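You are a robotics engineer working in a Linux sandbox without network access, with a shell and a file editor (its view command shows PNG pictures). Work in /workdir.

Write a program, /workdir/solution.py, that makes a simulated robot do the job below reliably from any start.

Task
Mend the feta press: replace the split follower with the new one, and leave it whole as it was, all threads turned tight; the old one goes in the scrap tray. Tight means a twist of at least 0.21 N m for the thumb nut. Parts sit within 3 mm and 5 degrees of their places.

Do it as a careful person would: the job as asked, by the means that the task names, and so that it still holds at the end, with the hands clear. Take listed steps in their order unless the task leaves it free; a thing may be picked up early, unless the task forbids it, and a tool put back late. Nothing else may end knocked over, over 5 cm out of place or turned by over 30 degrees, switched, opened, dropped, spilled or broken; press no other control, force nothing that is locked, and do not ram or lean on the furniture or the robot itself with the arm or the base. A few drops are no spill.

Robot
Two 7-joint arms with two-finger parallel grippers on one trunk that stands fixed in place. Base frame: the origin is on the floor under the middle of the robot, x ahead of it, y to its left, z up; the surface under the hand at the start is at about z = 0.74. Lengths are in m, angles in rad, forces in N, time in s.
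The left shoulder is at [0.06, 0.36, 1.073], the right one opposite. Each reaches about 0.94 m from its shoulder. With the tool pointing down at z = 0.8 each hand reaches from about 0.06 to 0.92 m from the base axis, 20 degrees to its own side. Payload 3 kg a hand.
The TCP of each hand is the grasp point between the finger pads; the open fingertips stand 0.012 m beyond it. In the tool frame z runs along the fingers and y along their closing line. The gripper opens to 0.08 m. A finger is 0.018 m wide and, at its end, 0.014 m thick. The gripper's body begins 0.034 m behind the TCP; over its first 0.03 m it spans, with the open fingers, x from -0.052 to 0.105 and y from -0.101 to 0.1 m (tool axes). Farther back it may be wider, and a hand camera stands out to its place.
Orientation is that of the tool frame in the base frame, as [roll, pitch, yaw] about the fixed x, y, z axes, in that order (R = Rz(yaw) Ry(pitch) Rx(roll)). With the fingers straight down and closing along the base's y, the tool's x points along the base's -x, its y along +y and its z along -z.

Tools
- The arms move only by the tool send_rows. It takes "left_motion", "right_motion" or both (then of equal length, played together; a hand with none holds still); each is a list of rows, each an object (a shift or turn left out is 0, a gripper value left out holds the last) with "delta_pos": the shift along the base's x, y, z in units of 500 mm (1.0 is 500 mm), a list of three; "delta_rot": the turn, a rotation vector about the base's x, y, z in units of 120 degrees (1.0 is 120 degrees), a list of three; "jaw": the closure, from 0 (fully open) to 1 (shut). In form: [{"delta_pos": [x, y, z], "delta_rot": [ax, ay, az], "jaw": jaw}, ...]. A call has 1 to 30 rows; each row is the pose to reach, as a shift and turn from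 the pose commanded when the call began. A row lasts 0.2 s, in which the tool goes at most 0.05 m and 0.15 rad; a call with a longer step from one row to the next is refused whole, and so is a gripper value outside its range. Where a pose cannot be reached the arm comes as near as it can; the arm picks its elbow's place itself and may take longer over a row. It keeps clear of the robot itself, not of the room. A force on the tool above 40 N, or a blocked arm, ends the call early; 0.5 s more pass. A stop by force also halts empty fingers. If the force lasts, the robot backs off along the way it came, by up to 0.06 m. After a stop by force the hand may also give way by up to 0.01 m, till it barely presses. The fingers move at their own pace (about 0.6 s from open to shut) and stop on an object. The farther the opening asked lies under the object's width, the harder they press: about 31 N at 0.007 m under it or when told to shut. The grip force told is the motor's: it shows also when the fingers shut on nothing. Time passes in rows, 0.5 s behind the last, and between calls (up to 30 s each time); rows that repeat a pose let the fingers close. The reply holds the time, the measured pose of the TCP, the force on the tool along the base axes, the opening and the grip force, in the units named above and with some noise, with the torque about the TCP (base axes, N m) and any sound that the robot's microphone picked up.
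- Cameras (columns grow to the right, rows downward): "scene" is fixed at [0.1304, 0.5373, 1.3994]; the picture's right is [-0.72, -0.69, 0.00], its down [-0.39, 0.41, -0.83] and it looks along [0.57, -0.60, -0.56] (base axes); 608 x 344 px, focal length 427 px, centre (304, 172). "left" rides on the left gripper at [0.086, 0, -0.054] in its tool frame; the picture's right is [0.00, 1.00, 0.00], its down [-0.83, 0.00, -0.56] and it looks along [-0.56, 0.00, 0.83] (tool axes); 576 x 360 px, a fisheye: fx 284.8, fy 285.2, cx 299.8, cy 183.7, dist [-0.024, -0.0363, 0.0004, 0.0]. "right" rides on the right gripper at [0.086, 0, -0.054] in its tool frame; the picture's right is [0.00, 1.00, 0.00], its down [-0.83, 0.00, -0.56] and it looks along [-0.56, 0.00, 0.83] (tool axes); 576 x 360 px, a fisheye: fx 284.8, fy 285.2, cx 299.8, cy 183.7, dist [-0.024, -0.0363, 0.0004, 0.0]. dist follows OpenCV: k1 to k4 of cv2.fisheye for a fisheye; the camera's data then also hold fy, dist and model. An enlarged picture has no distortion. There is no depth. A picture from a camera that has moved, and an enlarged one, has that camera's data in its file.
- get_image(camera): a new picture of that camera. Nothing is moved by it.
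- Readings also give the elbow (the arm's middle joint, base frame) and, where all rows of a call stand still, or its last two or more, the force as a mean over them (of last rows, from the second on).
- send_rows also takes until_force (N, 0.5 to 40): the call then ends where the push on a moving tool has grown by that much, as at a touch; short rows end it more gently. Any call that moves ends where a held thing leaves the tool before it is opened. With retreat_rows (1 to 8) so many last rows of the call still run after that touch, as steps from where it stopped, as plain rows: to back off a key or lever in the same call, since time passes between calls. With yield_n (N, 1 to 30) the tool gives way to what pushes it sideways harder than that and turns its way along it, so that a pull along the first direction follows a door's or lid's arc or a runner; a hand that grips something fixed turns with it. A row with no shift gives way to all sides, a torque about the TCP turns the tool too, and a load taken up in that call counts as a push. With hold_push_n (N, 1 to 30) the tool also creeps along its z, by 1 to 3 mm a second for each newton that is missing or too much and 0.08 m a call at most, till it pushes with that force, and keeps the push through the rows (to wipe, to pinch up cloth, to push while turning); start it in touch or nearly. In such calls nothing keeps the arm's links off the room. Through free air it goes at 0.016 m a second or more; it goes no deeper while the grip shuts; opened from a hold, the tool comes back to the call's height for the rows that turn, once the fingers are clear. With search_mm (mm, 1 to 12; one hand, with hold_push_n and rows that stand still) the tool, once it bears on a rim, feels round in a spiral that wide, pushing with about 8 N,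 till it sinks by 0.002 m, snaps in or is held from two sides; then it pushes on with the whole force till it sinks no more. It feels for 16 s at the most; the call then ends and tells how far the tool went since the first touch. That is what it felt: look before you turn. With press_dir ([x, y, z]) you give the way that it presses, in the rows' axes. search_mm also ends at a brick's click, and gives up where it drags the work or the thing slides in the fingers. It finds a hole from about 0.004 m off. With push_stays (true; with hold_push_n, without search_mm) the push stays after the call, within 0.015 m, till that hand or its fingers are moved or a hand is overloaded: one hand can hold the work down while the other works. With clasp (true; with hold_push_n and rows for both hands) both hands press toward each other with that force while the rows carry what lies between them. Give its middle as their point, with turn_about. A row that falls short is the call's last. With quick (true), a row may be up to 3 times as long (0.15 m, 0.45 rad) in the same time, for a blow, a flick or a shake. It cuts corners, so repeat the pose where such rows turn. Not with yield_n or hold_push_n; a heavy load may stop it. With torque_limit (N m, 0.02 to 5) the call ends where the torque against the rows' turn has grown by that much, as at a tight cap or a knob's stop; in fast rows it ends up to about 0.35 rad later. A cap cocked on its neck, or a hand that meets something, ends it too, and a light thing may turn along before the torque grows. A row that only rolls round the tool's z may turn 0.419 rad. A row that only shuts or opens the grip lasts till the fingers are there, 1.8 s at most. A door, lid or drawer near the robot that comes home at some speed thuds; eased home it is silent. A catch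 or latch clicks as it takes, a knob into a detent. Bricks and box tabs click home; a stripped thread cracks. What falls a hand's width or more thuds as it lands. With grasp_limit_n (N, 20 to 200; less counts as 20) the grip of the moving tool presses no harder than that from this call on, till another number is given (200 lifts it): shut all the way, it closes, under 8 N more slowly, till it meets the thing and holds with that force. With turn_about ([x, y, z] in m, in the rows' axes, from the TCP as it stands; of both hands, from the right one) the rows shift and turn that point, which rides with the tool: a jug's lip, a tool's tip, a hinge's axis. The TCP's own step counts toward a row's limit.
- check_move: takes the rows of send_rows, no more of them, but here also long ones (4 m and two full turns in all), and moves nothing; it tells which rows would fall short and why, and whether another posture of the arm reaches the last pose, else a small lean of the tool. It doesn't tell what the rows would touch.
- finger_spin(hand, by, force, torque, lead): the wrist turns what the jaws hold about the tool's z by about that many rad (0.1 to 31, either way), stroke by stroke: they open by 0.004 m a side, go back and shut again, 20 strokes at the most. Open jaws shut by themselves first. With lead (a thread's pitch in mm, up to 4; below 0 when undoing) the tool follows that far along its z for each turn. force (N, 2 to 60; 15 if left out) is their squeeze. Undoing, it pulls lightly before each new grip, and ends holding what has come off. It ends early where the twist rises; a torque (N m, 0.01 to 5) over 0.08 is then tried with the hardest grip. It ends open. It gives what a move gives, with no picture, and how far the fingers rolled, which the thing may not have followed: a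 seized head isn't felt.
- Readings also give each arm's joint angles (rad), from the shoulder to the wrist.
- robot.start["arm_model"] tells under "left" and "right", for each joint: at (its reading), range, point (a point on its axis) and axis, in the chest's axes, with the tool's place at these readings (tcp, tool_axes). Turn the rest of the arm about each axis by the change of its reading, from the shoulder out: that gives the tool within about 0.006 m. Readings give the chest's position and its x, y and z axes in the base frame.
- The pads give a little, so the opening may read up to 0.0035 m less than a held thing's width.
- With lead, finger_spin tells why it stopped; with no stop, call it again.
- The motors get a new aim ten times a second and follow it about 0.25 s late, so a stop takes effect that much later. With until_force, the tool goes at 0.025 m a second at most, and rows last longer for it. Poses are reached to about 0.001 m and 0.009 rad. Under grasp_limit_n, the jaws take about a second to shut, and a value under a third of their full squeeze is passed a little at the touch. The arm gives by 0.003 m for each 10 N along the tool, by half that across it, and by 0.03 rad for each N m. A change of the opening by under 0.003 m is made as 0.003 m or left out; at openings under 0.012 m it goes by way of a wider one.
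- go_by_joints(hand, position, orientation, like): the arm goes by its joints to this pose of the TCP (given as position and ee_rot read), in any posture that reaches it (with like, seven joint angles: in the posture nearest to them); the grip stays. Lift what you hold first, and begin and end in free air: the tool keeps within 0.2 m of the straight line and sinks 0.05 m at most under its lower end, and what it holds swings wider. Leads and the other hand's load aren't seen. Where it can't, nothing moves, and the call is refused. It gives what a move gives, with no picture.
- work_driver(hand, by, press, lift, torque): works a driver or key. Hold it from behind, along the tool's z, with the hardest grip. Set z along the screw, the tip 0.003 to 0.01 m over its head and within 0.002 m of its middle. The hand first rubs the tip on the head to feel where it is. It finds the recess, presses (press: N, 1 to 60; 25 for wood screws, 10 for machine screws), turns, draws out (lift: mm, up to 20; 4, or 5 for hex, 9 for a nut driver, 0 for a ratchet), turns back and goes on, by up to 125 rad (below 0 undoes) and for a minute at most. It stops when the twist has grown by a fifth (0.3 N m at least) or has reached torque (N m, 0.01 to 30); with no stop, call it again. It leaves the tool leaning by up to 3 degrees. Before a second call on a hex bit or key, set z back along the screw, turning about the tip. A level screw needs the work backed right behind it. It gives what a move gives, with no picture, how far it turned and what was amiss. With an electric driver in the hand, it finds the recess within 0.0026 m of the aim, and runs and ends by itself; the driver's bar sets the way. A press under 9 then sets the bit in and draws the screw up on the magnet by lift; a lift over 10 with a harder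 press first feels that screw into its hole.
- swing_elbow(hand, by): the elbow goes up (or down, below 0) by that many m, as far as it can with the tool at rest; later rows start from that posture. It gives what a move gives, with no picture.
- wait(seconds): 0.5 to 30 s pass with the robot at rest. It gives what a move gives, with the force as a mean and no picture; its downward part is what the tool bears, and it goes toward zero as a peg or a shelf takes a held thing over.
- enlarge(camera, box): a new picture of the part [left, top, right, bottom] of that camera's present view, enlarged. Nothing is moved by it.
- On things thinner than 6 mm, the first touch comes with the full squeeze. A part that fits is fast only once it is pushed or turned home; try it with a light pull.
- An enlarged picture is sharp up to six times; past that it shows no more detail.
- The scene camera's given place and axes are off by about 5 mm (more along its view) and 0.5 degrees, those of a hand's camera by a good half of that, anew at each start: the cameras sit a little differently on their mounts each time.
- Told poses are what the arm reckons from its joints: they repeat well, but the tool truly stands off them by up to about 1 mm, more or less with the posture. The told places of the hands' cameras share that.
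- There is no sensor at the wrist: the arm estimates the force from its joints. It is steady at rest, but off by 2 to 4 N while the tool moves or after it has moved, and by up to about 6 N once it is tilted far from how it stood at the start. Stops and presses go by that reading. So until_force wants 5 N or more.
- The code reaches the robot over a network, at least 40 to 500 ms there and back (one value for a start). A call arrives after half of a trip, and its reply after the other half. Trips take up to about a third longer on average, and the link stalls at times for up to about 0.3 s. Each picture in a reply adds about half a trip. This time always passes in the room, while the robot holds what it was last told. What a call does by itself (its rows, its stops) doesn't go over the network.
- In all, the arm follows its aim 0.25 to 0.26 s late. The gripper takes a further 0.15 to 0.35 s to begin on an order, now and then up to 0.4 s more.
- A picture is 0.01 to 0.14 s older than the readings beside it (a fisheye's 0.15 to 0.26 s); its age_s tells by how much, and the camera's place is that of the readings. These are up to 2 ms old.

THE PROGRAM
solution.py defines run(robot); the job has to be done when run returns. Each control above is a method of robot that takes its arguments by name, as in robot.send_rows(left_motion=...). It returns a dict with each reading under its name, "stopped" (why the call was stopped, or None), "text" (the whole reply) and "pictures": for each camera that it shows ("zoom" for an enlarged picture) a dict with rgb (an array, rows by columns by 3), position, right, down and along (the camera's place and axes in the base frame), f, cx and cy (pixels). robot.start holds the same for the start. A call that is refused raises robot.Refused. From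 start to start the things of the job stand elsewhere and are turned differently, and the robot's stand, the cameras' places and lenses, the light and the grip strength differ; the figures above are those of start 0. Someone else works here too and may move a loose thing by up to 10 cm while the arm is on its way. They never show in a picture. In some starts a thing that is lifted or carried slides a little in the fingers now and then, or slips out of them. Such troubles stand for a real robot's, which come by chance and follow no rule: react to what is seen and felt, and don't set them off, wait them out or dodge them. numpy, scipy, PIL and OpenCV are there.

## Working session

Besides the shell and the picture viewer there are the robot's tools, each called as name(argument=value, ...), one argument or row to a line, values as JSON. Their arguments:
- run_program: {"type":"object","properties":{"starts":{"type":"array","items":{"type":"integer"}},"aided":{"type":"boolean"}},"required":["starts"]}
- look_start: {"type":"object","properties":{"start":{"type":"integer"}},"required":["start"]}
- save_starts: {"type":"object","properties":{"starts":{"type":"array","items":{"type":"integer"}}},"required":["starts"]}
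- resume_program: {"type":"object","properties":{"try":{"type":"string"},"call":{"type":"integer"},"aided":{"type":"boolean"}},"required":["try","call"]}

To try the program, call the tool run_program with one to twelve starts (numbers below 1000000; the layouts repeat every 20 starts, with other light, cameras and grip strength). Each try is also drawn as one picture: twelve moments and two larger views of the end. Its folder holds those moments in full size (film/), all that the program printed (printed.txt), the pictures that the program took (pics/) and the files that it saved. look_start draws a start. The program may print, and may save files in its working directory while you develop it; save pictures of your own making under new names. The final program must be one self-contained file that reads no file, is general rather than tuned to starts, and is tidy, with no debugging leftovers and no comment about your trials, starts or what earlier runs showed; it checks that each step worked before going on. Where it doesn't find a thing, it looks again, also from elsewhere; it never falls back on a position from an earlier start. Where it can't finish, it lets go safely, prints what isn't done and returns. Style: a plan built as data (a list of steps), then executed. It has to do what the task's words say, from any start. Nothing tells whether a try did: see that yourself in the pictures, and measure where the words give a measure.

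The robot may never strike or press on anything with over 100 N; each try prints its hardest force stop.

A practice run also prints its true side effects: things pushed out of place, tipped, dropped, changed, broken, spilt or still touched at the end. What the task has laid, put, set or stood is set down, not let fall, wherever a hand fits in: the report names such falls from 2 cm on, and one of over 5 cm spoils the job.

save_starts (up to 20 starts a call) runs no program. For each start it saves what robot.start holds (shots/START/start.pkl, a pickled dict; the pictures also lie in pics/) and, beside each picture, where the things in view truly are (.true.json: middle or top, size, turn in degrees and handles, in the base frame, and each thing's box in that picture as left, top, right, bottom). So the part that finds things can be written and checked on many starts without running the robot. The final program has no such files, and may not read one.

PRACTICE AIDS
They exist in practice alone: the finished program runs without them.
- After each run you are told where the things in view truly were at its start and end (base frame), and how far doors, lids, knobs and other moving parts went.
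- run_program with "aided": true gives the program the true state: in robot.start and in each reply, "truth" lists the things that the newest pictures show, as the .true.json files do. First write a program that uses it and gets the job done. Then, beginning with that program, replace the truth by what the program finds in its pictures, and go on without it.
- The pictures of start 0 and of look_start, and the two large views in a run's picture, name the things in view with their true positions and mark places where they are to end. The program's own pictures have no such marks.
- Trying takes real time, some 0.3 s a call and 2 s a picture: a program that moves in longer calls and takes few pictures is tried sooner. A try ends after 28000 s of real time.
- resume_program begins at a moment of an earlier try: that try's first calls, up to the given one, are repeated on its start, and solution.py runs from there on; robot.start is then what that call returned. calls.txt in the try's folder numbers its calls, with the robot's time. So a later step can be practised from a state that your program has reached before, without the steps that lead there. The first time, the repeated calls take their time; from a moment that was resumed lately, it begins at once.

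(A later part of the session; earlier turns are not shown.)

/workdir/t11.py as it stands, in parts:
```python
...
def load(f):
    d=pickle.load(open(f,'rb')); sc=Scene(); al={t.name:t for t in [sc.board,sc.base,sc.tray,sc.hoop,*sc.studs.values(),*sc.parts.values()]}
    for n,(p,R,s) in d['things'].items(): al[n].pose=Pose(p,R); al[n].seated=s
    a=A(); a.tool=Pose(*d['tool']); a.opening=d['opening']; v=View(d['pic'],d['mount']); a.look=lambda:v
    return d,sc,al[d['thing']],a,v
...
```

```bash
cd /workdir; awk '/DROP/{f=1} f' runs/013_start3/log.txt | cut -c1-210 | head -60
```

```text
 207.4 DROP left nut (-0.04, 0.06, 0.957, 0, 0)
 209.0   #124 l n2  [664.6, 122.6, 957.5] y3.12 e [0.2, -0.2, 0.5] F [-1.7, -3.2, -1.9] Tz -0.31 w29.3 j7 -2.48 
 214.1   #125 l n22  [623.8, 114.0, 957.2] y-0.14 e [-0.1, -0.6, 0.2] F [-0.6, -2.1, 0.1] Tz -0.23 w29.3 j7 0.37 
 215.2   #126 l n2  [622.0, 113.6, 957.5] y0.00 e [-0.1, -0.6, 0.5] F [-0.6, -2.9, -1.0] Tz -0.22 w29.3 j7 0.51 
 215.2    HEARD ['heard: thud']
 216.9   #127 l n0 o60 [622.1, 113.6, 957.5] y0.00 e [-0.0, -0.6, 0.5] F [-0.5, -3.1, -0.4] Tz -0.22 w60.1 j7 0.51 
 218.4 TROUBLE Trouble('the left nut has slipped from the left hand') 
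 218.4 STEP recover
 221.3   #130 l n2 o43 [622.5, 114.0, 957.3] y0.00 e [0.4, -0.2, 0.3] F [-0.4, -1.1, -1.6] Tz -0.35 w43.3 j7 0.51 
 222.6   #131 l n3  [664.2, 121.7, 963.1] y0.00 e [0.1, -0.2, 0.1] F [-0.4, -3.2, 0.5] Tz -0.31 w43.3 j7 0.48 
 222.6  GAUGE 041_l_left_nut FAIL 0.19/0.11 [673.9, 109.2, 900.9] d [9.8, -12.8, -1.1] yaw -10.1 tilt 1.2  TRUE d[51.8, -4.7, 131.9] tilt 0
 225.2   #133 l n4 o80 [560.9, 112.6, 1015.3] y0.00 e [-0.3, -0.6, 0.3] F [-0.7, -3.3, -0.7] Tz -0.14 w80.0 j7 0.49 
 225.2  GAUGE 043_l_left_nut OK 0.79/0.69 [621.2, 114.4, 769.1] d [1.3, 1.0, 0.1] yaw 171.2 tilt 0.5  TRUE d[-0.7, 0.4, 0.1] tilt 0
 225.2  SEEK 042_l_seek_left_nut True [621.2, 114.4, 769.1] cpu 10.3
 237.3   #136 l n3  [591.4, 114.2, 962.9] y0.00 e [0.1, -0.2, -0.1] F [-1.3, -4.8, 1.4] Tz -0.15 w80.0 j7 0.51 
 237.3  GAUGE 044_l_left_nut OK 0.75/0.67 [621.9, 114.6, 769.0] d [0.6, 0.2, 0.0] yaw 171.2 tilt 0.2  TRUE d[-0.1, 0.6, 0.0] tilt 0
 241.5   #138 l n6 o51 [622.5, 113.8, 955.3] y-0.20 e [0.6, -0.8, 0.3] F [0.1, -2.5, -0.6] Tz -0.12 w51.1 j7 0.64 
 246.6   #139 l n22  [622.0, 115.0, 847.0] y-0.20 e [0.1, 0.4, 0.1] F [-0.3, -3.4, -0.5] Tz 0.0 w51.1 j7 0.97 
 248.1   #140 l n5  [622.6, 114.3, 842.5] y-0.20 e [0.0, 0.0, 0.0] F [1.4, -1.8, 1.5] Tz -0.26 w51.1 j7 0.98 STOP stopped in row 4 (left hand): the force on the tool changed by as much as was asked; the command
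 249.2   #141 l n2  [622.1, 114.6, 871.8] y-0.20 e [-0.5, 0.3, -0.7] F [1.9, -1.6, 0.7] Tz -0.23 w51.1 j7 0.89 
 251.4   #142 l n4 o51 [621.0, 114.5, 953.2] y-0.20 e [-0.9, -0.1, -1.8] F [1.1, -3.5, -0.6] Tz -0.07 w51.1 j7 0.67 
 256.5   #143 l n22  [622.3, 114.6, 847.3] y-0.20 e [0.5, 0.0, 0.7] F [0.7, -2.3, -0.4] Tz -0.19 w51.1 j7 0.98 
 257.9   #144 l n5  [622.6, 113.8, 842.9] y-0.20 e [0.0, 0.0, 0.0] F [1.3, -1.3, 0.5] Tz -0.23 w51.1 j7 0.98 STOP stopped in row 3 (left hand): the force on the tool changed by as much as was asked; the command
 259.0   #145 l n2  [622.3, 114.7, 872.5] y-0.20 e [-0.3, 0.9, -0.4] F [0.6, -2.3, -0.2] Tz -0.29 w51.1 j7 0.90 
 261.0   #146 l n4  [621.9, 114.9, 954.5] y-0.20 e [-0.7, 1.1, -0.5] F [1.6, -1.4, -1.6] Tz -0.19 w51.1 j7 0.64 
 262.9   #147 l n5 o51 [621.3, 115.2, 953.7] y-0.20 e [-0.6, 0.6, -1.3] F [-0.6, -1.4, 0.2] Tz -0.17 w51.1 j7 0.33 
 267.6   #148 l n22  [621.6, 115.6, 862.3] y-0.19 e [0.0, 0.0, 0.0] F [-1.0, -1.8, -1.0] Tz -0.11 w51.1 j7 0.39 STOP stopped in row 20 (left hand): the force on the tool changed by as much as was asked; the com
 268.7   #149 l n2  [621.4, 115.5, 892.3] y-0.19 e [-0.2, -0.1, 0.0] F [0.4, -4.3, -0.9] Tz -0.09 w51.1 j7 0.37 
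 270.5   #150 l n3  [621.6, 115.8, 954.9] y-0.19 e [0.0, 0.2, -0.1] F [0.2, -2.2, -0.3] Tz -0.24 w51.1 j7 0.33 
 272.4   #151 l n5 o51 [621.9, 114.3, 955.4] y-0.20 e [-0.0, -0.3, 0.4] F [-0.7, -1.1, 0.8] Tz -0.09 w51.1 j7 0.64 
 277.5   #152 l n22  [622.2, 114.5, 846.6] y-0.20 e [0.3, -0.1, -0.3] F [0.3, -0.8, 1.4] Tz -0.07 w51.1 j7 0.94 
 279.1   #153 l n5  [622.7, 114.1, 842.0] y-0.20 e [0.0, 0.0, 0.0] F [0.9, -1.8, 1.3] Tz -0.14 w51.1 j7 0.95 STOP stopped in row 4 (left hand): the force on the tool changed by as much as was asked; the command
 280.2   #154 l n2  [621.6, 114.8, 870.4] y-0.20 e [-1.1, 0.7, -1.6] F [0.9, -3.3, -0.2] Tz -0.15 w51.1 j7 0.89 
 282.3   #155 l n4  [622.0, 114.3, 955.1] y-0.21 e [0.4, -0.5, 0.1] F [-0.1, -2.0, 0.8] Tz -0.43 w51.1 j7 0.64 
 284.4   #156 l n5 o51 [621.7, 114.3, 954.7] y-0.20 e [-0.2, -0.3, -0.3] F [0.3, -2.7, 0.7] Tz -0.11 w51.1 j7 0.32 
 289.4   #157 l n22  [622.4, 114.3, 862.2] y-0.20 e [0.0, 0.0, 0.0] F [0.2, -4.1, 0.0] Tz -0.16 w51.1 j7 0.37 STOP stopped in row 21 (left hand): the force on the tool changed by as much as was asked; the comma
 290.5   #158 l n2  [622.3, 114.5, 891.8] y-0.20 e [-0.1, 0.2, -0.4] F [1.2, -2.6, 0.7] Tz -0.34 w51.1 j7 0.35 
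 292.4   #159 l n3  [621.7, 114.6, 954.8] y-0.20 e [-0.7, 0.3, -0.2] F [0.2, -4.0, 0.0] Tz -0.21 w51.1 j7 0.32 
 294.1   #160 l n4 o51 [622.1, 114.7, 954.6] y-0.60 e [0.2, 0.1, -0.4] F [1.6, -3.2, -1.6] Tz -0.23 w51.1 j7 -0.07 
 298.8   #161 l n22  [622.6, 114.2, 869.0] y-0.60 e [0.0, 0.0, 0.0] F [-1.3, -3.8, 0.6] Tz -0.09 w51.1 j7 -0.01 STOP stopped in row 20 (left hand): the force on the tool changed by as much as was asked; the com
 299.8   #162 l n2  [621.2, 114.8, 898.1] y-0.60 e [-1.4, 0.6, -0.9] F [-1.3, -4.3, -1.0] Tz -0.1 w51.1 j7 -0.04 
 299.8 TROUBLE Trouble('the fingers did not get round the left nut') 
 299.8 STEP recover
 302.5   #164 l n3 o51 [621.3, 114.6, 954.4] y-0.60 e [-1.3, 0.4, -0.6] F [-0.2, -3.3, -1.0] Tz -0.23 w51.1 j7 -0.07 
 304.4   #165 l n6  [663.4, 122.7, 962.3] y0.00 e [-0.7, 0.8, -0.7] F [-0.6, -1.9, -1.0] Tz -0.13 w51.1 j7 0.46 
 304.4  GAUGE 045_l_left_nut FAIL 0.27/0.16 [677.9, 109.4, 899.3] d [13.8, -12.6, -2.7] yaw -10.1 tilt 1.3  TRUE d[55.7, -4.6, 130.3] tilt 0
 306.9   #167 l n4 o80 [561.0, 115.0, 1013.8] y0.00 e [-0.9, 0.4, -1.2] F [-1.4, -2.1, 0.4] Tz -0.2 w80.0 j7 0.47 
 306.9  GAUGE 047_l_left_nut OK 0.79/0.71 [621.4, 114.5, 769.1] d [1.6, 0.8, 0.1] yaw 171.2 tilt 0.4  TRUE d[-0.6, 0.5, 0.1] tilt 0
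 306.9  SEEK 046_l_seek_left_nut True [621.4, 114.5, 769.1] cpu 10.2
 318.9   #170 l n3  [590.2, 115.0, 961.9] y0.00 e [-1.2, 0.5, -1.1] F [0.6, -1.3, 0.6] Tz -0.22 w80.0 j7 0.49 
 318.9  GAUGE 048_l_left_nut OK 0.75/0.67 [621.8, 114.5, 769.2] d [0.4, -0.0, 0.2] yaw 171.2 tilt 0.2  TRUE d[-0.2, 0.5, 0.2] tilt 0
 326.4   #172 l n22 o51 [618.3, 115.1, 954.4] y-3.03 e [-1.0, 0.6, -1.3] F [-0.1, -1.4, -1.0] Tz -0.21 w51.1 j7 -2.39 
 327.7   #173 l n3  [621.0, 115.0, 954.0] y2.98 e [-0.9, 0.5, -1.0] F [-0.7, -3.7, -0.9] Tz -0.05 w51.1 j7 -2.64 
 332.8   #174 l n22  [620.6, 114.6, 844.6] y2.98 e [-1.3, 0.1, -0.5] F [-1.1, -3.6, -0.1] Tz -0.11 w51.1 j7 -2.53 
 334.1   #175 l n5  [621.2, 114.8, 841.3] y2.98 e [0.0, 0.0, 0.0] F [-0.3, -3.1, 0.0] Tz -0.1 w51.1 j7 -2.53 STOP stopped in row 3 (left hand): the force on the tool changed by as much as was asked; the command
 335.2   #176 l n2  [620.7, 115.0, 870.8] y2.98 e [-0.5, 0.2, -0.5] F [-0.5, -1.5, 1.1] Tz -0.17 w51.1 j7 -2.56 
 337.4   #177 l n4  [620.6, 115.0, 954.3] y2.98 e [-0.6, 0.2, -0.7] F [-0.3, -2.6, -0.7] Tz -0.22 w51.1 j7 -2.64 
 342.6   #178 l n22 o51 [621.3, 114.9, 955.2] y-0.71 e [-0.5, 0.4, 0.2] F [2.3, -2.6, 1.3] Tz -0.15 w51.1 j7 0.04 
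 344.4   #179 l n5  [621.7, 114.9, 954.5] y-0.20 e [-0.2, 0.4, -0.5] F [-0.4, -1.2, -0.9] Tz -0.29 w51.1 j7 0.59 
 349.5   #180 l n22  [621.4, 114.6, 847.1] y-0.20 e [-0.5, 0.1, 0.2] F [0.8, -1.8, -1.0] Tz -0.08 w51.1 j7 0.83 
```

```bash
cd /workdir; cat m.py; python3 m.py a 3 420 runs/013_start17/044* runs/013_start17/046* runs/013_start17/059*.jpg $(ls runs/013_start0/*right_nut_X.jpg | head -3); ls runs/013_start17/04[46]*; awk '/DROP right/{f=1} f' runs/013_start0/log.txt | cut -c1-170 | grep -E "GAUGE|SEEK" | head -24
```

```text
import sys,cv2,numpy as np
out=sys.argv[1]; cols=int(sys.argv[2]); sz=int(sys.argv[3])
ims=[]
for n in sys.argv[4:]:
    i=cv2.imread(n)
    s=sz/i.shape[1]
    i=cv2.resize(i,None,fx=s,fy=s,interpolation=cv2.INTER_AREA if s<1 else cv2.INTER_CUBIC)
    cv2.putText(i,n.split('/')[-1][:-4],(4,16),0,0.55,(0,255,255),1)
    ims.append(i)
H=max(i.shape[0] for i in ims)
ims=[cv2.copyMakeBorder(i,0,H-i.shape[0],0,sz-i.shape[1],0) for i in ims]
while len(ims)%cols: ims.append(ims[0]*0)
cv2.imwrite('/workdir/v/'+out+'.png',np.vstack([np.hstack(ims[i:i+cols]) for i in range(0,len(ims),cols)]))
runs/013_start17/044_l_left_nut.pkl
runs/013_start17/044_l_left_nut_X.jpg
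runs/013_start17/046_l_left_nut.pkl
runs/013_start17/046_l_left_nut_X.jpg
 461.5  GAUGE 065_r_right_nut FAIL 0.29/0.21 [551.6, -64.1, 764.9] d [-4.8, -11.8, 15.9] yaw 67.7 tilt 89.8  TRUE d[-2.2, -4.8, 1.9] tilt 61
 461.5  GAUGE 066_r_right_nut FAIL 0.29/0.20 [551.7, -64.0, 764.9] d [-3.9, -7.2, 15.9] yaw 67.8 tilt 89.8  TRUE d[-2.1, -4.7, 1.9] tilt 61
 461.5  SEEK 064_r_seek_right_nut False  cpu 12.8
 478.6  GAUGE 068_r_right_nut FAIL 0.32/0.21 [553.3, -57.4, 764.9] d [-1.8, -9.4, 15.9] yaw 23.4 tilt 89.7  TRUE d[3.6, -2.1, 1.9] tilt 61
 478.6  GAUGE 069_r_right_nut FAIL 0.45/0.08 [644.3, -81.9, 784.9] d [-8.5, 6.7, 15.9] yaw -34.6 tilt 89.7  TRUE d[94.1, -34.1, 21.9] tilt 61
 478.6  GAUGE 070_r_right_nut FAIL 0.30/0.20 [553.2, -57.3, 764.9] d [-8.2, 3.0, 15.9] yaw 21.7 tilt 89.6  TRUE d[3.5, -2.1, 1.9] tilt 61
 478.6  GAUGE 071_r_right_nut FAIL 0.23/0.12 [576.5, -121.5, 764.9] d [2.9, 12.7, 15.9] yaw 0.4 tilt 91.1  TRUE d[11.8, -67.2, 1.8] tilt 61
 478.6  SEEK 067_r_seek_right_nut False  cpu 14.9
 499.6  GAUGE 073_r_right_nut FAIL 0.27/0.21 [560.0, -58.0, 764.8] d [4.1, -6.5, 15.8] yaw -88.7 tilt 90.1  TRUE d[8.2, 0.1, 1.8] tilt 61
 499.6  SEEK 072_r_seek_right_nut False  cpu 12.0
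 519.5  GAUGE 075_r_right_nut FAIL 0.36/0.13 [562.9, -47.9, 765.0] d [11.0, -2.4, 16.0] yaw 180.0 tilt 179.5  TRUE d[6.0, 4.1, -6.0] tilt 61
 519.5  SEEK 074_r_seek_right_nut False  cpu 12.8
 538.3  GAUGE 077_r_right_nut FAIL 0.31/0.21 [554.7, -48.5, 749.0] d [1.3, 2.2, 0.0] yaw 7.2 tilt 0.6  TRUE d[-2.3, 3.5, -6.0] tilt 61
 538.3  GAUGE 078_r_right_nut FAIL 0.18/0.14 [562.1, -104.3, 784.9] d [0.6, 7.8, 15.9] yaw -176.4 tilt 89.3  TRUE d[-2.9, -52.6, 22.0] tilt 61
 538.3  SEEK 076_r_seek_right_nut False  cpu 12.6
 554.4  SEEK 079_r_seek_right_nut False  cpu 11.4
 568.6  SEEK 080_r_seek_right_nut False  cpu 12.8
 583.6  SEEK 081_r_seek_right_nut False  cpu 11.9
 598.5  SEEK 082_r_seek_right_nut False  cpu 11.8
 613.6  GAUGE 084_r_right_nut FAIL 0.46/0.39 [562.8, -59.6, 764.9] d [5.2, -5.3, 15.9] yaw -58.2 tilt 92.4  TRUE d[1.0, -1.2, 1.6] tilt 61
 613.6  GAUGE 085_r_right_nut OK 0.68/0.12 [666.1, -139.8, 784.9] d [-3.0, -4.9, 15.9] yaw 80.9 tilt 85.9  TRUE d[110.4, -79.9, 22.5] tilt 61
 613.6  SEEK 083_r_seek_right_nut False  cpu 11.6
 628.0  GAUGE 087_r_right_nut FAIL 0.30/0.22 [557.5, -52.7, 749.0] d [0.9, 0.1, 0.0] yaw 7.4 tilt 0.5  TRUE d[0.5, -0.6, -6.0] tilt 61
 628.0  SEEK 086_r_seek_right_nut False  cpu 9.5Traceback (most recent call last):
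  File "/workdir/m.py", line 6, in <module>
    s=sz/i.shape[1]
         ^^^^^^^
AttributeError: 'NoneType' object has no attribute 'shape'
```

```bash
cd /workdir; awk '/DROP right spacer/{f=1} f' runs/013_start1/log.txt | cut -c1-200 | grep -vE "n2  |n1  " | head -120
```

```text
 606.4 DROP right spacer (0.005, -0.075, 0.945, 0, 0)
 608.2    HEARD ['heard: thud']
 609.6   #319 l n0 o60 [557.4, 60.2, 944.3] y0.00 e [-0.1, -0.3, -0.7] F [1.5, -1.3, -1.6] Tz 0.02 w60.2 j7 1.05 
 611.4 TROUBLE Trouble('the right spacer has slipped from the left hand') 
 611.4 STEP recover
 614.5   #322 l n2 o43 [557.6, 60.5, 953.9] y0.00 e [0.1, 0.0, -1.1] F [0.8, -0.8, -1.2] Tz -0.1 w43.2 j7 1.04 
 615.7  GAUGE 083_l_right_spacer FAIL 0.19/0.09 [545.2, 49.8, 874.2] d [-7.3, -10.6, -0.8] yaw 1.3 tilt 0.4  TRUE d[-2.8, -160.2, -0.8] tilt 0
 618.7   #325 l n3 o80 [495.5, 59.8, 1014.5] y0.00 e [-0.1, -0.2, -0.5] F [2.5, -0.2, 0.1] Tz 0.18 w79.9 j7 1.06 
 618.7  GAUGE 085_l_right_spacer OK 0.60/0.26 [570.7, 57.4, 779.9] d [0.2, 12.5, 10.9] yaw -72.7 tilt 89.2  TRUE d[23.5, -162.6, -104.9] tilt 0
 618.7  GAUGE 086_l_right_spacer OK 0.51/0.33 [571.8, 57.4, 780.0] d [1.5, 12.7, 11.0] yaw -78.9 tilt 89.0  TRUE d[23.7, -162.6, -104.8] tilt 0
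 618.7  SEEK 084_l_seek_right_spacer True [571.8, 57.4, 780.0] cpu 6.4
 627.8   #329 l n3  [541.9, 47.7, 962.2] y0.00 e [0.2, 0.3, -0.8] F [-0.1, 0.0, -2.1] Tz 0.09 w79.9 j7 1.05 
 627.8  GAUGE 087_l_right_spacer FAIL 0.49/0.31 [566.2, 36.0, 779.9] d [-5.5, -11.4, 10.9] yaw -82.1 tilt 90.6  TRUE d[17.8, -164.0, -105.2] tilt 0
 634.4   #331 l n19 o42 [572.0, 41.5, 954.8] y-1.59 e [0.4, 0.1, -0.2] F [1.3, 1.3, -2.9] Tz 0.08 w42.0 j7 -0.43 
 638.6   #332 l n22  [572.0, 41.3, 881.9] y-1.59 e [0.0, 0.0, 0.0] F [3.0, 1.0, -0.6] Tz 0.15 w42.0 j7 -0.37 STOP stopped in row 17 (left hand): the force on the tool changed by as much as was asked; 
 641.7   #334 l n3  [572.1, 41.6, 955.3] y-1.59 e [0.1, 0.3, 0.3] F [2.2, 2.4, -2.6] Tz 0.15 w42.0 j7 -0.43 
 645.3   #335 l n13 o42 [571.6, 41.8, 955.3] y-0.01 e [-0.0, 0.4, 0.3] F [3.3, 1.2, 0.2] Tz 0.12 w42.0 j7 0.80 
 649.6   #336 l n22  [571.6, 41.2, 882.8] y-0.01 e [0.0, 0.0, 0.0] F [2.8, 1.1, 1.6] Tz 0.11 w42.0 j7 0.76 STOP stopped in row 17 (left hand): the force on the tool changed by as much as was asked; th
 652.6   #338 l n3  [571.5, 41.1, 954.7] y-0.01 e [-0.1, -0.1, -0.3] F [3.2, 2.5, 0.4] Tz -0.01 w42.0 j7 0.78 
 654.6   #339 l n5 o42 [571.1, 41.5, 954.5] y-0.01 e [-0.5, 0.1, -0.5] F [1.5, 0.7, 0.6] Tz -0.03 w42.0 j7 0.82 
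 659.0   #340 l n22  [571.7, 41.3, 881.0] y-0.02 e [0.0, 0.0, 0.0] F [1.5, -0.9, 1.5] Tz 0.05 w42.0 j7 0.86 STOP stopped in row 18 (left hand): the force on the tool changed by as much as was asked; t
 661.8   #342 l n3  [571.4, 41.4, 955.2] y-0.02 e [-0.3, 0.1, 0.2] F [2.2, 0.2, -0.7] Tz -0.07 w42.0 j7 0.82 
 666.2   #343 l n17 o42 [571.6, 41.5, 954.3] y-1.59 e [-0.0, 0.1, -0.7] F [2.3, 1.2, -2.5] Tz 0.26 w42.0 j7 -0.45 
 670.5   #344 l n22  [571.1, 41.6, 881.7] y-1.59 e [0.0, 0.0, 0.0] F [1.6, 1.9, -1.3] Tz 0.17 w42.0 j7 -0.39 STOP stopped in row 17 (left hand): the force on the tool changed by as much as was asked; 
 673.6   #346 l n3  [570.9, 41.7, 955.2] y-1.59 e [-0.2, 0.1, 0.2] F [1.4, 2.0, -3.0] Tz 0.11 w42.0 j7 -0.45 
 675.4   #347 l n4 o42 [571.8, 41.6, 955.5] y-1.59 e [0.2, 0.2, 0.5] F [2.9, 0.9, -2.0] Tz 0.04 w42.0 j7 -0.44 
 679.8   #348 l n22  [571.8, 40.9, 881.7] y-1.59 e [0.0, 0.0, 0.0] F [2.1, 1.5, -0.2] Tz 0.08 w42.0 j7 -0.38 STOP stopped in row 18 (left hand): the force on the tool changed by as much as was asked; 
 682.9   #350 l n3  [572.0, 41.7, 954.7] y-1.59 e [0.2, 0.8, -0.3] F [0.9, 1.0, -1.5] Tz 0.17 w42.0 j7 -0.44 
 687.1   #351 l n16 o42 [572.2, 42.4, 954.8] y3.13 e [0.6, 1.0, -0.2] F [1.1, -1.8, 0.3] Tz 0.02 w42.0 j7 -1.98 
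 691.4   #352 l n22  [571.8, 41.2, 882.0] y3.13 e [0.0, 0.0, 0.0] F [1.7, -0.8, 0.6] Tz 0.16 w42.0 j7 -1.94 STOP stopped in row 17 (left hand): the force on the tool changed by as much as was asked; t
 692.6 TROUBLE Trouble('the fingers did not get round the right spacer') 
 692.6 STEP recover
 695.5   #355 l n3 o43 [571.2, 41.9, 954.9] y3.13 e [-0.6, 0.7, -0.1] F [0.7, -0.1, -0.7] Tz 0.05 w42.0 j7 -1.98 
 700.7   #356 l n22  [553.1, 60.4, 962.7] y-0.14 e [-0.3, 0.8, 0.0] F [0.2, -1.1, -1.6] Tz 0.04 w42.0 j7 0.77 
 701.9  GAUGE 088_l_right_spacer FAIL 0.15/0.07 [539.4, 52.3, 875.5] d [-13.1, -8.1, 0.5] yaw 1.4 tilt 0.2  TRUE d[-8.6, -158.7, -8.5] tilt 5
 704.6   #359 l n3 o80 [512.0, 58.1, 1014.8] y0.00 e [0.2, 0.7, -0.2] F [-0.7, -0.6, -1.1] Tz 0.01 w79.9 j7 0.79 
 704.6  GAUGE 090_l_right_spacer FAIL 0.33/0.26 [496.4, 34.7, 780.0] d [0.2, -6.7, 11.0] yaw -86.8 tilt 90.2  TRUE d[-51.9, -166.3, -114.0] tilt 5
 704.6  GAUGE 091_l_right_spacer FAIL 0.33/0.14 [737.1, 84.7, 751.0] d [16.5, -5.4, 11.0] yaw -36.8 tilt 90.2  TRUE d[-13.3, -1.6, 1.0] tilt 0
 704.6  GAUGE 092_l_right_spacer FAIL 0.34/0.14 [734.5, 103.8, 751.0] d [13.9, 13.9, 11.0] yaw 95.1 tilt 90.9  TRUE d[-13.1, -2.2, 0.8] tilt 0
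 704.6  SEEK 089_l_seek_right_spacer False  cpu 7.7
 717.7   #364 l n13 o80 [574.0, 117.7, 1014.3] y-1.60 e [0.4, 0.3, -0.7] F [0.0, -1.0, -0.8] Tz -0.14 w79.9 j7 -0.69 
 717.7  SEEK 093_l_seek_right_spacer False  cpu 5.1
 728.0   #366 l n19 o80 [534.5, 11.2, 1014.5] y0.90 e [-0.0, 0.8, -0.5] F [1.5, -1.4, -1.2] Tz -0.05 w79.9 j7 1.75 
 728.0  GAUGE 095_l_right_spacer OK 0.56/0.02 [546.6, 99.8, 769.0] d [0.2, 10.7, 0.0] yaw -107.8 tilt 0.0  TRUE d[-1.4, -111.2, -115.0] tilt 5
 728.0  GAUGE 096_l_right_spacer FAIL 0.46/0.21 [506.4, 40.4, 780.0] d [9.5, 0.8, 11.0] yaw 2.7 tilt 91.6  TRUE d[-51.6, -171.0, -114.3] tilt 5
 728.0  GAUGE 097_l_right_spacer FAIL 0.34/0.15 [598.4, 50.8, 780.0] d [-0.5, 8.0, 11.0] yaw 93.6 tilt 90.7  TRUE d[-149.2, -55.2, 29.9] tilt 0
 728.0  GAUGE 098_l_right_spacer FAIL 0.24/0.11 [550.1, 63.0, 780.0] d [5.4, 8.2, 11.0] yaw 137.6 tilt 90.0  TRUE d[11.4, -151.7, -114.0] tilt 5
 728.0  SEEK 094_l_seek_right_spacer False  cpu 8.5
 744.2   #372 l n22 o80 [610.9, 55.0, 1014.6] y-2.16 e [0.4, 1.0, -0.4] F [0.7, -2.1, -0.8] Tz 0.05 w79.9 j7 -1.15 
 746.4   #373 l n7  [631.3, 66.7, 1014.6] y-3.00 e [0.1, 0.8, -0.4] F [0.3, -1.1, -1.3] Tz 0.08 w79.9 j7 -1.98 
 746.4  GAUGE 100_l_right_spacer OK 0.54/0.13 [489.6, 35.7, 760.0] d [-5.1, 7.9, 11.0] yaw 110.1 tilt 91.2  TRUE d[-54.8, -184.6, -134.2] tilt 5
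 746.4  GAUGE 101_l_right_spacer OK 0.56/0.20 [489.7, 35.7, 760.0] d [-18.7, 4.0, 11.0] yaw 110.0 tilt 91.1  TRUE d[-54.7, -184.6, -134.2] tilt 5
 746.4  GAUGE 102_l_right_spacer OK 0.62/0.33 [530.0, 72.1, 780.0] d [-4.2, 19.3, 11.0] yaw -91.8 tilt 90.0  TRUE d[-16.6, -148.8, -114.0] tilt 5
 746.4  SEEK 099_l_seek_right_spacer True [530.0, 72.1, 780.0] cpu 6.9
 760.5   #378 l n23  [501.2, 62.7, 962.5] y0.00 e [-0.2, 0.5, -0.5] F [0.4, -1.0, -1.1] Tz 0.18 w79.9 j7 0.89 
 760.5  GAUGE 103_l_right_spacer FAIL 0.41/0.06 [546.5, 86.4, 780.1] d [15.1, 24.2, 11.1] yaw -96.0 tilt 89.6  TRUE d[-1.1, -134.6, -113.8] tilt 5
 766.8   #380 l n17 o42 [531.9, 56.8, 954.7] y-1.43 e [-0.3, 0.6, -0.3] F [2.9, 0.6, -2.1] Tz 0.19 w42.0 j7 -0.28 
 769.5   #381 l n22  [533.6, 58.0, 920.1] y-1.41 e [0.0, 0.0, 0.0] F [4.3, 2.2, -0.9] Tz 0.02 w42.5 j7 -0.24 STOP stopped in row 10 (left hand): the force on the tool changed by as much as was asked; 
 777.8   #384 l n22 o42 [532.9, 56.1, 954.6] y0.14 e [0.7, -0.1, -0.4] F [0.8, -0.8, -2.7] Tz 0.03 w42.0 j7 1.49 
 782.0   #385 l n22  [532.6, 55.7, 881.3] y0.14 e [0.0, 0.0, 0.0] F [0.1, -0.9, -2.2] Tz 0.15 w42.0 j7 1.75 STOP stopped in row 17 (left hand): the force on the tool changed by as much as was asked; t
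 785.2   #387 l n3  [532.2, 56.3, 955.3] y0.14 e [-0.4, 0.6, 0.3] F [0.2, -1.5, -2.6] Tz 0.16 w42.0 j7 1.49 
 789.8   #388 l n18 o42 [532.1, 56.0, 955.4] y-1.43 e [-0.1, -0.2, 0.4] F [2.1, -0.9, -1.3] Tz -0.13 w42.0 j7 -0.36 
 792.5   #389 l n22  [532.6, 56.3, 920.2] y-1.43 e [0.0, 0.0, 0.0] F [1.2, -0.6, -0.6] Tz -0.01 w42.0 j7 -0.32 STOP stopped in row 10 (left hand): the force on the tool changed by as much as was asked
 799.9   #392 l n17 o42 [531.8, 56.1, 954.5] y-3.00 e [-0.4, -0.1, -0.5] F [0.3, -1.3, -2.8] Tz 0.24 w42.0 j7 -1.07 
 804.3   #393 l n22  [531.5, 56.1, 880.3] y-3.01 e [0.0, 0.0, 0.0] F [-2.3, -1.1, 0.8] Tz 0.29 w42.0 j7 -0.91 STOP stopped in row 18 (left hand): the force on the tool changed by as much as was asked;
 807.4   #395 l n3  [531.4, 55.9, 954.9] y-3.01 e [-0.1, -0.2, -0.1] F [-0.9, -0.9, -3.9] Tz 0.15 w42.0 j7 -1.07 
 812.8   #396 l n22 o42 [532.2, 56.4, 955.2] y-0.17 e [0.1, 0.2, 0.2] F [2.0, 1.3, -0.1] Tz 0.23 w42.0 j7 0.61 
 814.4   #397 l n4  [532.7, 56.4, 955.0] y0.14 e [0.5, 0.2, -0.0] F [1.6, -0.3, -0.2] Tz -0.02 w42.0 j7 0.80 
 818.8   #398 l n22  [533.4, 56.6, 880.1] y0.14 e [0.0, 0.0, 0.0] F [2.2, 0.6, 1.4] Tz 0.05 w42.0 j7 0.81 STOP stopped in row 18 (left hand): the force on the tool changed by as much as was asked; the
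 822.0   #400 l n3  [532.7, 56.8, 955.0] y0.14 e [-0.7, 0.2, -0.0] F [2.7, 0.4, 0.5] Tz -0.02 w42.0 j7 0.79 
 827.5   #401 l n22 o42 [531.4, 56.5, 954.8] y-2.66 e [-1.0, 0.2, -0.2] F [0.8, -0.5, -2.2] Tz 0.04 w42.0 j7 -1.32 
 829.1   #402 l n4  [531.6, 56.2, 955.0] y-3.00 e [-0.6, -0.0, -0.0] F [-1.5, -0.3, -1.7] Tz 0.07 w42.0 j7 -1.65 
 833.3   #403 l n22  [531.1, 56.1, 882.0] y-3.01 e [0.0, 0.0, 0.0] F [-0.7, -0.3, -1.7] Tz 0.15 w42.0 j7 -1.55 STOP stopped in row 17 (left hand): the force on the tool changed by as much as was asked
 834.5 TROUBLE Trouble('the fingers did not get round the right spacer') 
 834.5 STEP recover
 837.4   #406 l n3 o43 [531.0, 56.1, 954.4] y-3.01 e [-0.1, 0.0, -0.6] F [-0.5, -1.6, -3.1] Tz 0.16 w42.0 j7 -1.65 
 842.6   #407 l n22  [551.5, 59.5, 962.4] y-0.24 e [0.8, -0.5, 0.1] F [0.4, -1.1, -0.7] Tz -0.05 w42.0 j7 0.68 
 844.1   #408 l n3  [553.0, 60.3, 962.6] y0.00 e [0.5, -0.1, -0.4] F [-0.2, -0.4, -1.5] Tz 0.11 w42.0 j7 0.85 
 844.1  GAUGE 104_l_right_spacer FAIL 0.15/0.06 [540.6, 51.2, 874.8] d [-11.9, -9.2, -0.2] yaw 0.9 tilt 0.2  TRUE d[-7.3, -158.8, -9.2] tilt 6
 847.0   #410 l n4 o80 [470.2, 72.4, 1014.8] y0.00 e [0.2, 0.3, -0.2] F [0.7, 0.5, -1.2] Tz 0.16 w79.9 j7 0.40 
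 847.0  GAUGE 106_l_right_spacer OK 0.55/0.13 [619.7, 30.4, 749.0] d [5.0, 1.1, 0.0] yaw 75.4 tilt 0.1  TRUE d[-128.3, -65.5, 9.0] tilt 0
 847.0  GAUGE 107_l_right_spacer OK 0.57/0.19 [619.1, 39.4, 760.0] d [4.4, 10.0, 11.0] yaw 76.8 tilt 91.2  TRUE d[-132.0, -66.1, 9.8] tilt 0
 847.0  GAUGE 108_l_right_spacer FAIL 0.41/0.14 [552.9, 80.4, 780.0] d [-0.3, 10.6, 11.0] yaw -71.7 tilt 89.0  TRUE d[6.0, -139.5, -113.8] tilt 6
 847.0  GAUGE 109_l_right_spacer FAIL 0.45/0.15 [555.5, 60.6, 780.0] d [2.3, -9.2, 11.0] yaw -71.3 tilt 90.8  TRUE d[6.2, -139.5, -114.1] tilt 6
 847.0  GAUGE 110_l_right_spacer FAIL 0.50/0.13 [573.9, 58.8, 780.0] d [0.9, 12.7, 11.0] yaw -29.6 tilt 90.0  TRUE d[26.2, -161.2, -114.0] tilt 6
 847.0  SEEK 105_l_seek_right_spacer False  cpu 7.0
 860.2   #417 l n13 o80 [532.0, 132.0, 1015.0] y-1.60 e [0.2, -0.1, -0.0] F [-0.2, -0.3, -1.1] Tz 0.0 w79.9 j7 -1.16 
 860.2  GAUGE 112_l_right_spacer FAIL 0.21/0.11 [491.3, 54.0, 780.0] d [-8.4, -3.1, 11.0] yaw 1.9 tilt 89.8  TRUE d[-46.7, -155.5, -114.0] tilt 6
 860.2  GAUGE 113_l_right_spacer FAIL 0.20/0.10 [511.5, 54.8, 780.0] d [11.7, -2.4, 11.0] yaw -8.4 tilt 90.3  TRUE d[-46.5, -155.6, -114.0] tilt 6
 860.2  SEEK 111_l_seek_right_spacer False  cpu 6.3
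 872.6   #421 l n19 o80 [493.0, 24.9, 1014.7] y0.90 e [0.3, -0.2, -0.3] F [-0.3, -1.5, -1.1] Tz 0.07 w79.9 j7 1.65 
 872.6  GAUGE 115_l_right_spacer FAIL 0.41/0.29 [499.6, 204.6, 780.0] d [10.3, 1.5, 11.0] yaw -172.3 tilt 87.5  TRUE d[-58.4, -6.2, -113.5] tilt 6
 872.6  GAUGE 116_l_right_spacer FAIL 0.35/0.20 [483.7, 40.2, 780.0] d [-10.1, 0.5, 11.0] yaw 3.2 tilt 88.4  TRUE d[-54.3, -169.6, -113.7] tilt 6
 872.6  GAUGE 117_l_right_spacer FAIL 0.36/0.16 [596.3, 31.5, 780.0] d [0.3, -10.3, 11.0] yaw 90.7 tilt 89.8  TRUE d[-152.0, -54.5, 30.0] tilt 0
 872.6  GAUGE 118_l_right_spacer FAIL 0.27/0.08 [564.2, 82.7, 780.0] d [-16.5, 6.0, 11.0] yaw 133.5 tilt 90.0  TRUE d[19.1, -117.7, -114.0] tilt 6
 872.6  GAUGE 119_l_right_spacer FAIL 0.37/0.04 [579.9, 71.5, 780.0] d [-0.7, -5.0, 11.0] yaw 145.9 tilt 89.3  TRUE d[25.9, -130.5, -113.9] tilt 6
 872.6  GAUGE 120_l_right_spacer FAIL 0.50/0.08 [561.0, 74.2, 780.0] d [7.4, 12.5, 11.0] yaw -45.9 tilt 89.8  TRUE d[20.1, -142.9, -114.0] tilt 6
 872.6  SEEK 114_l_seek_right_spacer False  cpu 8.9
 890.0   #429 l n22 o80 [569.1, 68.4, 1015.0] y-2.16 e [0.4, -0.3, -0.0] F [-0.3, -0.6, -0.7] Tz 0.02 w79.9 j7 -1.20 
 892.2   #430 l n7  [589.4, 80.7, 1014.8] y-3.00 e [-0.0, 0.1, -0.2] F [-0.3, -2.2, -0.1] Tz -0.07 w79.9 j7 -1.99 
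 892.2  GAUGE 122_l_right_spacer OK 0.53/0.23 [541.3, 86.2, 780.0] d [1.4, 13.7, 11.0] yaw -94.0 tilt 89.8  TRUE d[-6.8, -133.8, -114.0] tilt 6
 892.2  GAUGE 123_l_right_spacer FAIL 0.35/0.18 [620.9, 50.8, 780.0] d [12.6, 3.1, 11.0] yaw 4.8 tilt 90.6  TRUE d[-137.1, -45.5, 29.9] tilt 0
 892.2  SEEK 121_l_seek_right_spacer False  cpu 6.5
 905.6   #434 l n23 o80 [470.0, 232.3, 1015.3] y0.00 e [-0.0, 0.2, 0.3] F [1.6, -1.5, -1.7] Tz 0.1 w79.9 j7 0.65 
 905.6  GAUGE 125_l_right_spacer FAIL 0.45/0.26 [489.8, 213.5, 780.0] d [0.7, -8.9, 11.0] yaw -87.3 tilt 90.1  TRUE d[-58.5, 13.5, -114.0] tilt 6
 905.6  GAUGE 126_l_right_spacer FAIL 0.48/0.28 [489.9, 213.5, 780.0] d [0.5, -8.7, 11.0] yaw -85.9 tilt 90.2  TRUE d[-58.5, 13.5, -114.0] tilt 6
 905.6  GAUGE 127_l_right_spacer OK 0.54/0.24 [666.2, 255.7, 764.0] d [0.1, -11.0, 11.0] yaw -87.8 tilt 90.6  TRUE d[118.1, 55.7, -130.1] tilt 6
 905.6  GAUGE 128_l_right_spacer OK 0.60/0.24 [665.3, 255.1, 764.0] d [-0.9, -11.8, 11.0] yaw 89.3 tilt 88.0  TRUE d[117.3, 55.1, -129.7] tilt 6
 905.6  SEEK 124_l_seek_right_spacer False  cpu 7.8
 918.6   #440 l n9 o80 [470.3, -87.6, 1014.4] y0.00 e [0.3, 0.3, -0.6] F [0.4, -0.5, -2.0] Tz 0.1 w79.9 j7 0.64 
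 918.6  GAUGE 130_l_right_spacer OK 0.73/0.05 [640.1, -189.7, 760.0] d [3.0, -2.3, 11.0] yaw 144.4 tilt 90.0  TRUE d[-113.7, -277.6, 10.0] tilt 0
 918.6  GAUGE 131_l_right_spacer FAIL 0.35/0.15 [501.2, 34.8, 780.0] d [5.1, -7.5, 11.0] yaw 3.8 tilt 90.9  TRUE d[-56.8, -175.4, -114.2] tilt 6
 918.6  SEEK 129_l_seek_right_spacer False  cpu 7.4
 929.8   #444 l n7 o80 [310.8, 72.7, 1015.0] y0.00 e [0.8, 0.6, -0.0] F [0.0, 0.6, -1.0] Tz 0.0 w79.9 j7 1.18 
 929.8  GAUGE 133_l_right_spacer FAIL 0.24/0.14 [470.3, 46.9, 780.0] d [-23.8, 4.3, 11.0] yaw -178.4 tilt 90.2  TRUE d[-67.7, -163.1, -114.0] tilt 6
 929.8  GAUGE 134_l_right_spacer FAIL 0.26/0.15 [490.4, 47.1, 780.0] d [-4.0, 4.4, 11.0] yaw -178.2 tilt 89.9  TRUE d[-67.6, -163.0, -114.0] tilt 6
 929.8  SEEK 132_l_seek_right_spacer False  cpu 7.5
 940.8   #448 l n6 o80 [310.1, 232.1, 1014.5] y0.00 e [0.1, 0.0, -0.5] F [0.2, -1.2, -1.6] Tz -0.06 w79.9 j7 0.99 
 940.8  GAUGE 136_l_right_spacer OK 0.55/0.26 [484.6, 214.2, 780.0] d [0.5, -8.5, 11.0] yaw -87.1 tilt 90.7  TRUE d[-63.7, 14.2, -114.1] tilt 6
 940.8  GAUGE 137_l_right_spacer FAIL 0.45/0.27 [486.1, 213.9, 780.0] d [1.8, -9.0, 11.0] yaw -91.5 tilt 90.5  TRUE d[-61.9, 13.9, -114.1] tilt 6
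```

```bash
cd /workdir; python3 m.py a 4 360 runs/013_start17/044*.jpg runs/013_start17/046*.jpg runs/013_start17/059*.jpg runs/013_start17/052*.jpg runs/013_start0/065*.jpg runs/013_start0/068*.jpg runs/013_start0/077*.jpg runs/013_start0/084*.jpg runs/013_start1/086*.jpg runs/013_start1/102*.jpg runs/013_start17/069*.jpg runs/013_start3/044*.jpg; python3 - <<'E'
import pickle
for f in ['runs/013_start17/044_l_left_nut.pkl','runs/013_start0/065_r_right_nut.pkl']:
    d=pickle.load(open(f,'rb')); print([t for t in d['truth'] if t['name']=='thumb nut'])
E
tail -30 runs/013_start1/log.txt | cut -c1-180
```

```text
[{'name': 'thumb nut', 'centre': [0.751, 0.117, 0.754], 'size': [0.032, 0.032, 0.016], 'yaw': 93.0, 'tilt': 48, 'foot_top_z': [0.736, 0.772]}, {'name': 'thumb nut', 'centre': [0.594, 0.005, 0.903], 'size': [0.032, 0.032, 0.016], 'yaw': -103.0, 'tilt': 0, 'foot_top_z': [0.895, 0.911]}]
[{'name': 'thumb nut', 'centre': [0.468, 0.207, 0.748], 'size': [0.032, 0.032, 0.016], 'yaw': -103.0, 'tilt': 0, 'foot_top_z': [0.74, 0.756]}, {'name': 'thumb nut', 'centre': [0.557, -0.052, 0.763], 'size': [0.032, 0.032, 0.016], 'yaw': -123.0, 'tilt': 61, 'foot_top_z': [0.741, 0.786]}]
1510.2   #666 l n22  [465.5, 405.9, 847.8] y3.13 e [-0.5, 0.1, -0.4] F [-0.3, -1.7, -2.4] Tz 0.37 w41.5 j7 -2.62 
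1512.6   #667 l n9  [465.8, 406.6, 812.2] y3.13 e [-0.2, 0.8, 2.9] F [0.2, -1.5, -1.3] Tz 0.34 w41.5 j7 -3.35 
1512.6  GAUGE 230_l_left_spacer FAIL 0.15/0.08 [491.6, 399.2, 759.8] d [9.6, -6.4, -0.2] yaw -0.6 tilt 91.7  TRUE d[311.6, 138.2, 15.5] tilt 44
1516.8   #669 l n5  [466.0, 405.7, 955.0] y3.14 e [0.2, -0.9, -0.0] F [-0.6, -1.7, -1.8] Tz 0.05 w41.5 j7 -1.09 
1521.0   #670 l n22 o80 [445.4, 406.4, 980.9] y-1.57 e [0.0, 0.0, 0.0] F [0.5, -0.1, -3.0] Tz -0.04 w79.7 j7 1.28 STOP the hand fell short of its aim
1521.0 TROUBLE Trouble('the left hand was stopped: the hand fell short of its aim') 
1521.0 STEP recover
1523.7   #672 l n2 o80 [445.4, 406.3, 981.0] y-1.57 e [0.0, -0.1, 0.1] F [0.6, -0.1, -3.2] Tz 0.0 w79.7 j7 1.27 
1528.3   #673 l n22 o80 [434.9, 405.6, 995.7] y1.86 e [3.0, -0.4, -4.9] F [-1.3, -1.6, -2.7] Tz 0.24 w79.7 j7 -1.35 
1529.3   #674 l n17  [434.4, 404.6, 994.5] y2.58 e [0.0, 0.0, 0.0] F [-1.9, -1.6, -2.9] Tz 0.25 w79.7 j7 -1.37 STOP the hand fell short of its aim
1529.3 TROUBLE Trouble('the left hand was stopped: the hand fell short of its aim') 
1529.3 STEP recover
1532.0   #676 l n2 o80 [434.4, 404.6, 994.5] y2.58 e [0.0, 0.0, 0.0] F [-1.9, -1.9, -3.0] Tz 0.28 w79.7 j7 -1.37 
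1533.3   #677 l n22 o80 [435.0, 403.4, 993.3] y2.55 e [0.0, 0.0, 0.0] F [-1.8, -1.9, -2.2] Tz 0.32 w79.7 j7 -1.39 STOP the hand fell short of its aim
1533.3 TROUBLE Trouble('the left hand was stopped: the hand fell short of its aim') 
1533.3 STEP recover
1536.0   #679 l n2 o80 [434.9, 403.4, 993.4] y2.55 e [-0.1, 0.0, 0.1] F [-1.8, -2.1, -2.2] Tz 0.32 w79.7 j7 -1.39 
1537.2   #680 l n22 o80 [434.5, 402.6, 993.6] y2.53 e [0.0, 0.0, 0.0] F [-1.5, -2.5, -2.0] Tz 0.28 w79.7 j7 -1.41 STOP the hand fell short of its aim
1537.2 TROUBLE Trouble('the left hand was stopped: the hand fell short of its aim') 
1537.2 STEP recover
1539.9   #682 l n2 o80 [434.5, 402.7, 993.6] y2.53 e [0.0, 0.1, 0.0] F [-1.8, -2.3, -2.0] Tz 0.28 w79.7 j7 -1.41 
1541.1   #683 l n22 o80 [434.0, 401.9, 992.6] y2.51 e [0.0, 0.0, 0.0] F [-1.4, -2.1, -2.2] Tz 0.27 w79.7 j7 -1.43 STOP the hand fell short of its aim
1541.1 TROUBLE Trouble('the left hand was stopped: the hand fell short of its aim') 
1541.1 STEP recover
1543.8   #685 l n2 o80 [434.0, 401.8, 992.6] y2.51 e [0.0, -0.1, 0.0] F [-1.4, -2.2, -2.1] Tz 0.27 w79.7 j7 -1.43 
1545.0   #686 l n22 o80 [434.6, 400.5, 991.6] y2.49 e [0.0, 0.0, 0.0] F [-1.0, -2.7, -2.8] Tz 0.23 w79.7 j7 -1.45 STOP the hand fell short of its aim
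1545.0 TROUBLE Trouble('the left hand was stopped: the hand fell short of its aim') 
1545.0 STEP give_up
1546.0   #687 l n22  [434.2, 399.7, 991.5] y2.47 e [0.0, 0.0, 0.0] F [-1.4, -2.7, -2.2] Tz 0.3 w79.7 j7 -1.46 STOP the hand fell short of its aim
1546.0 TROUBLE Trouble('the left hand was stopped: the hand fell short of its aim') 
```

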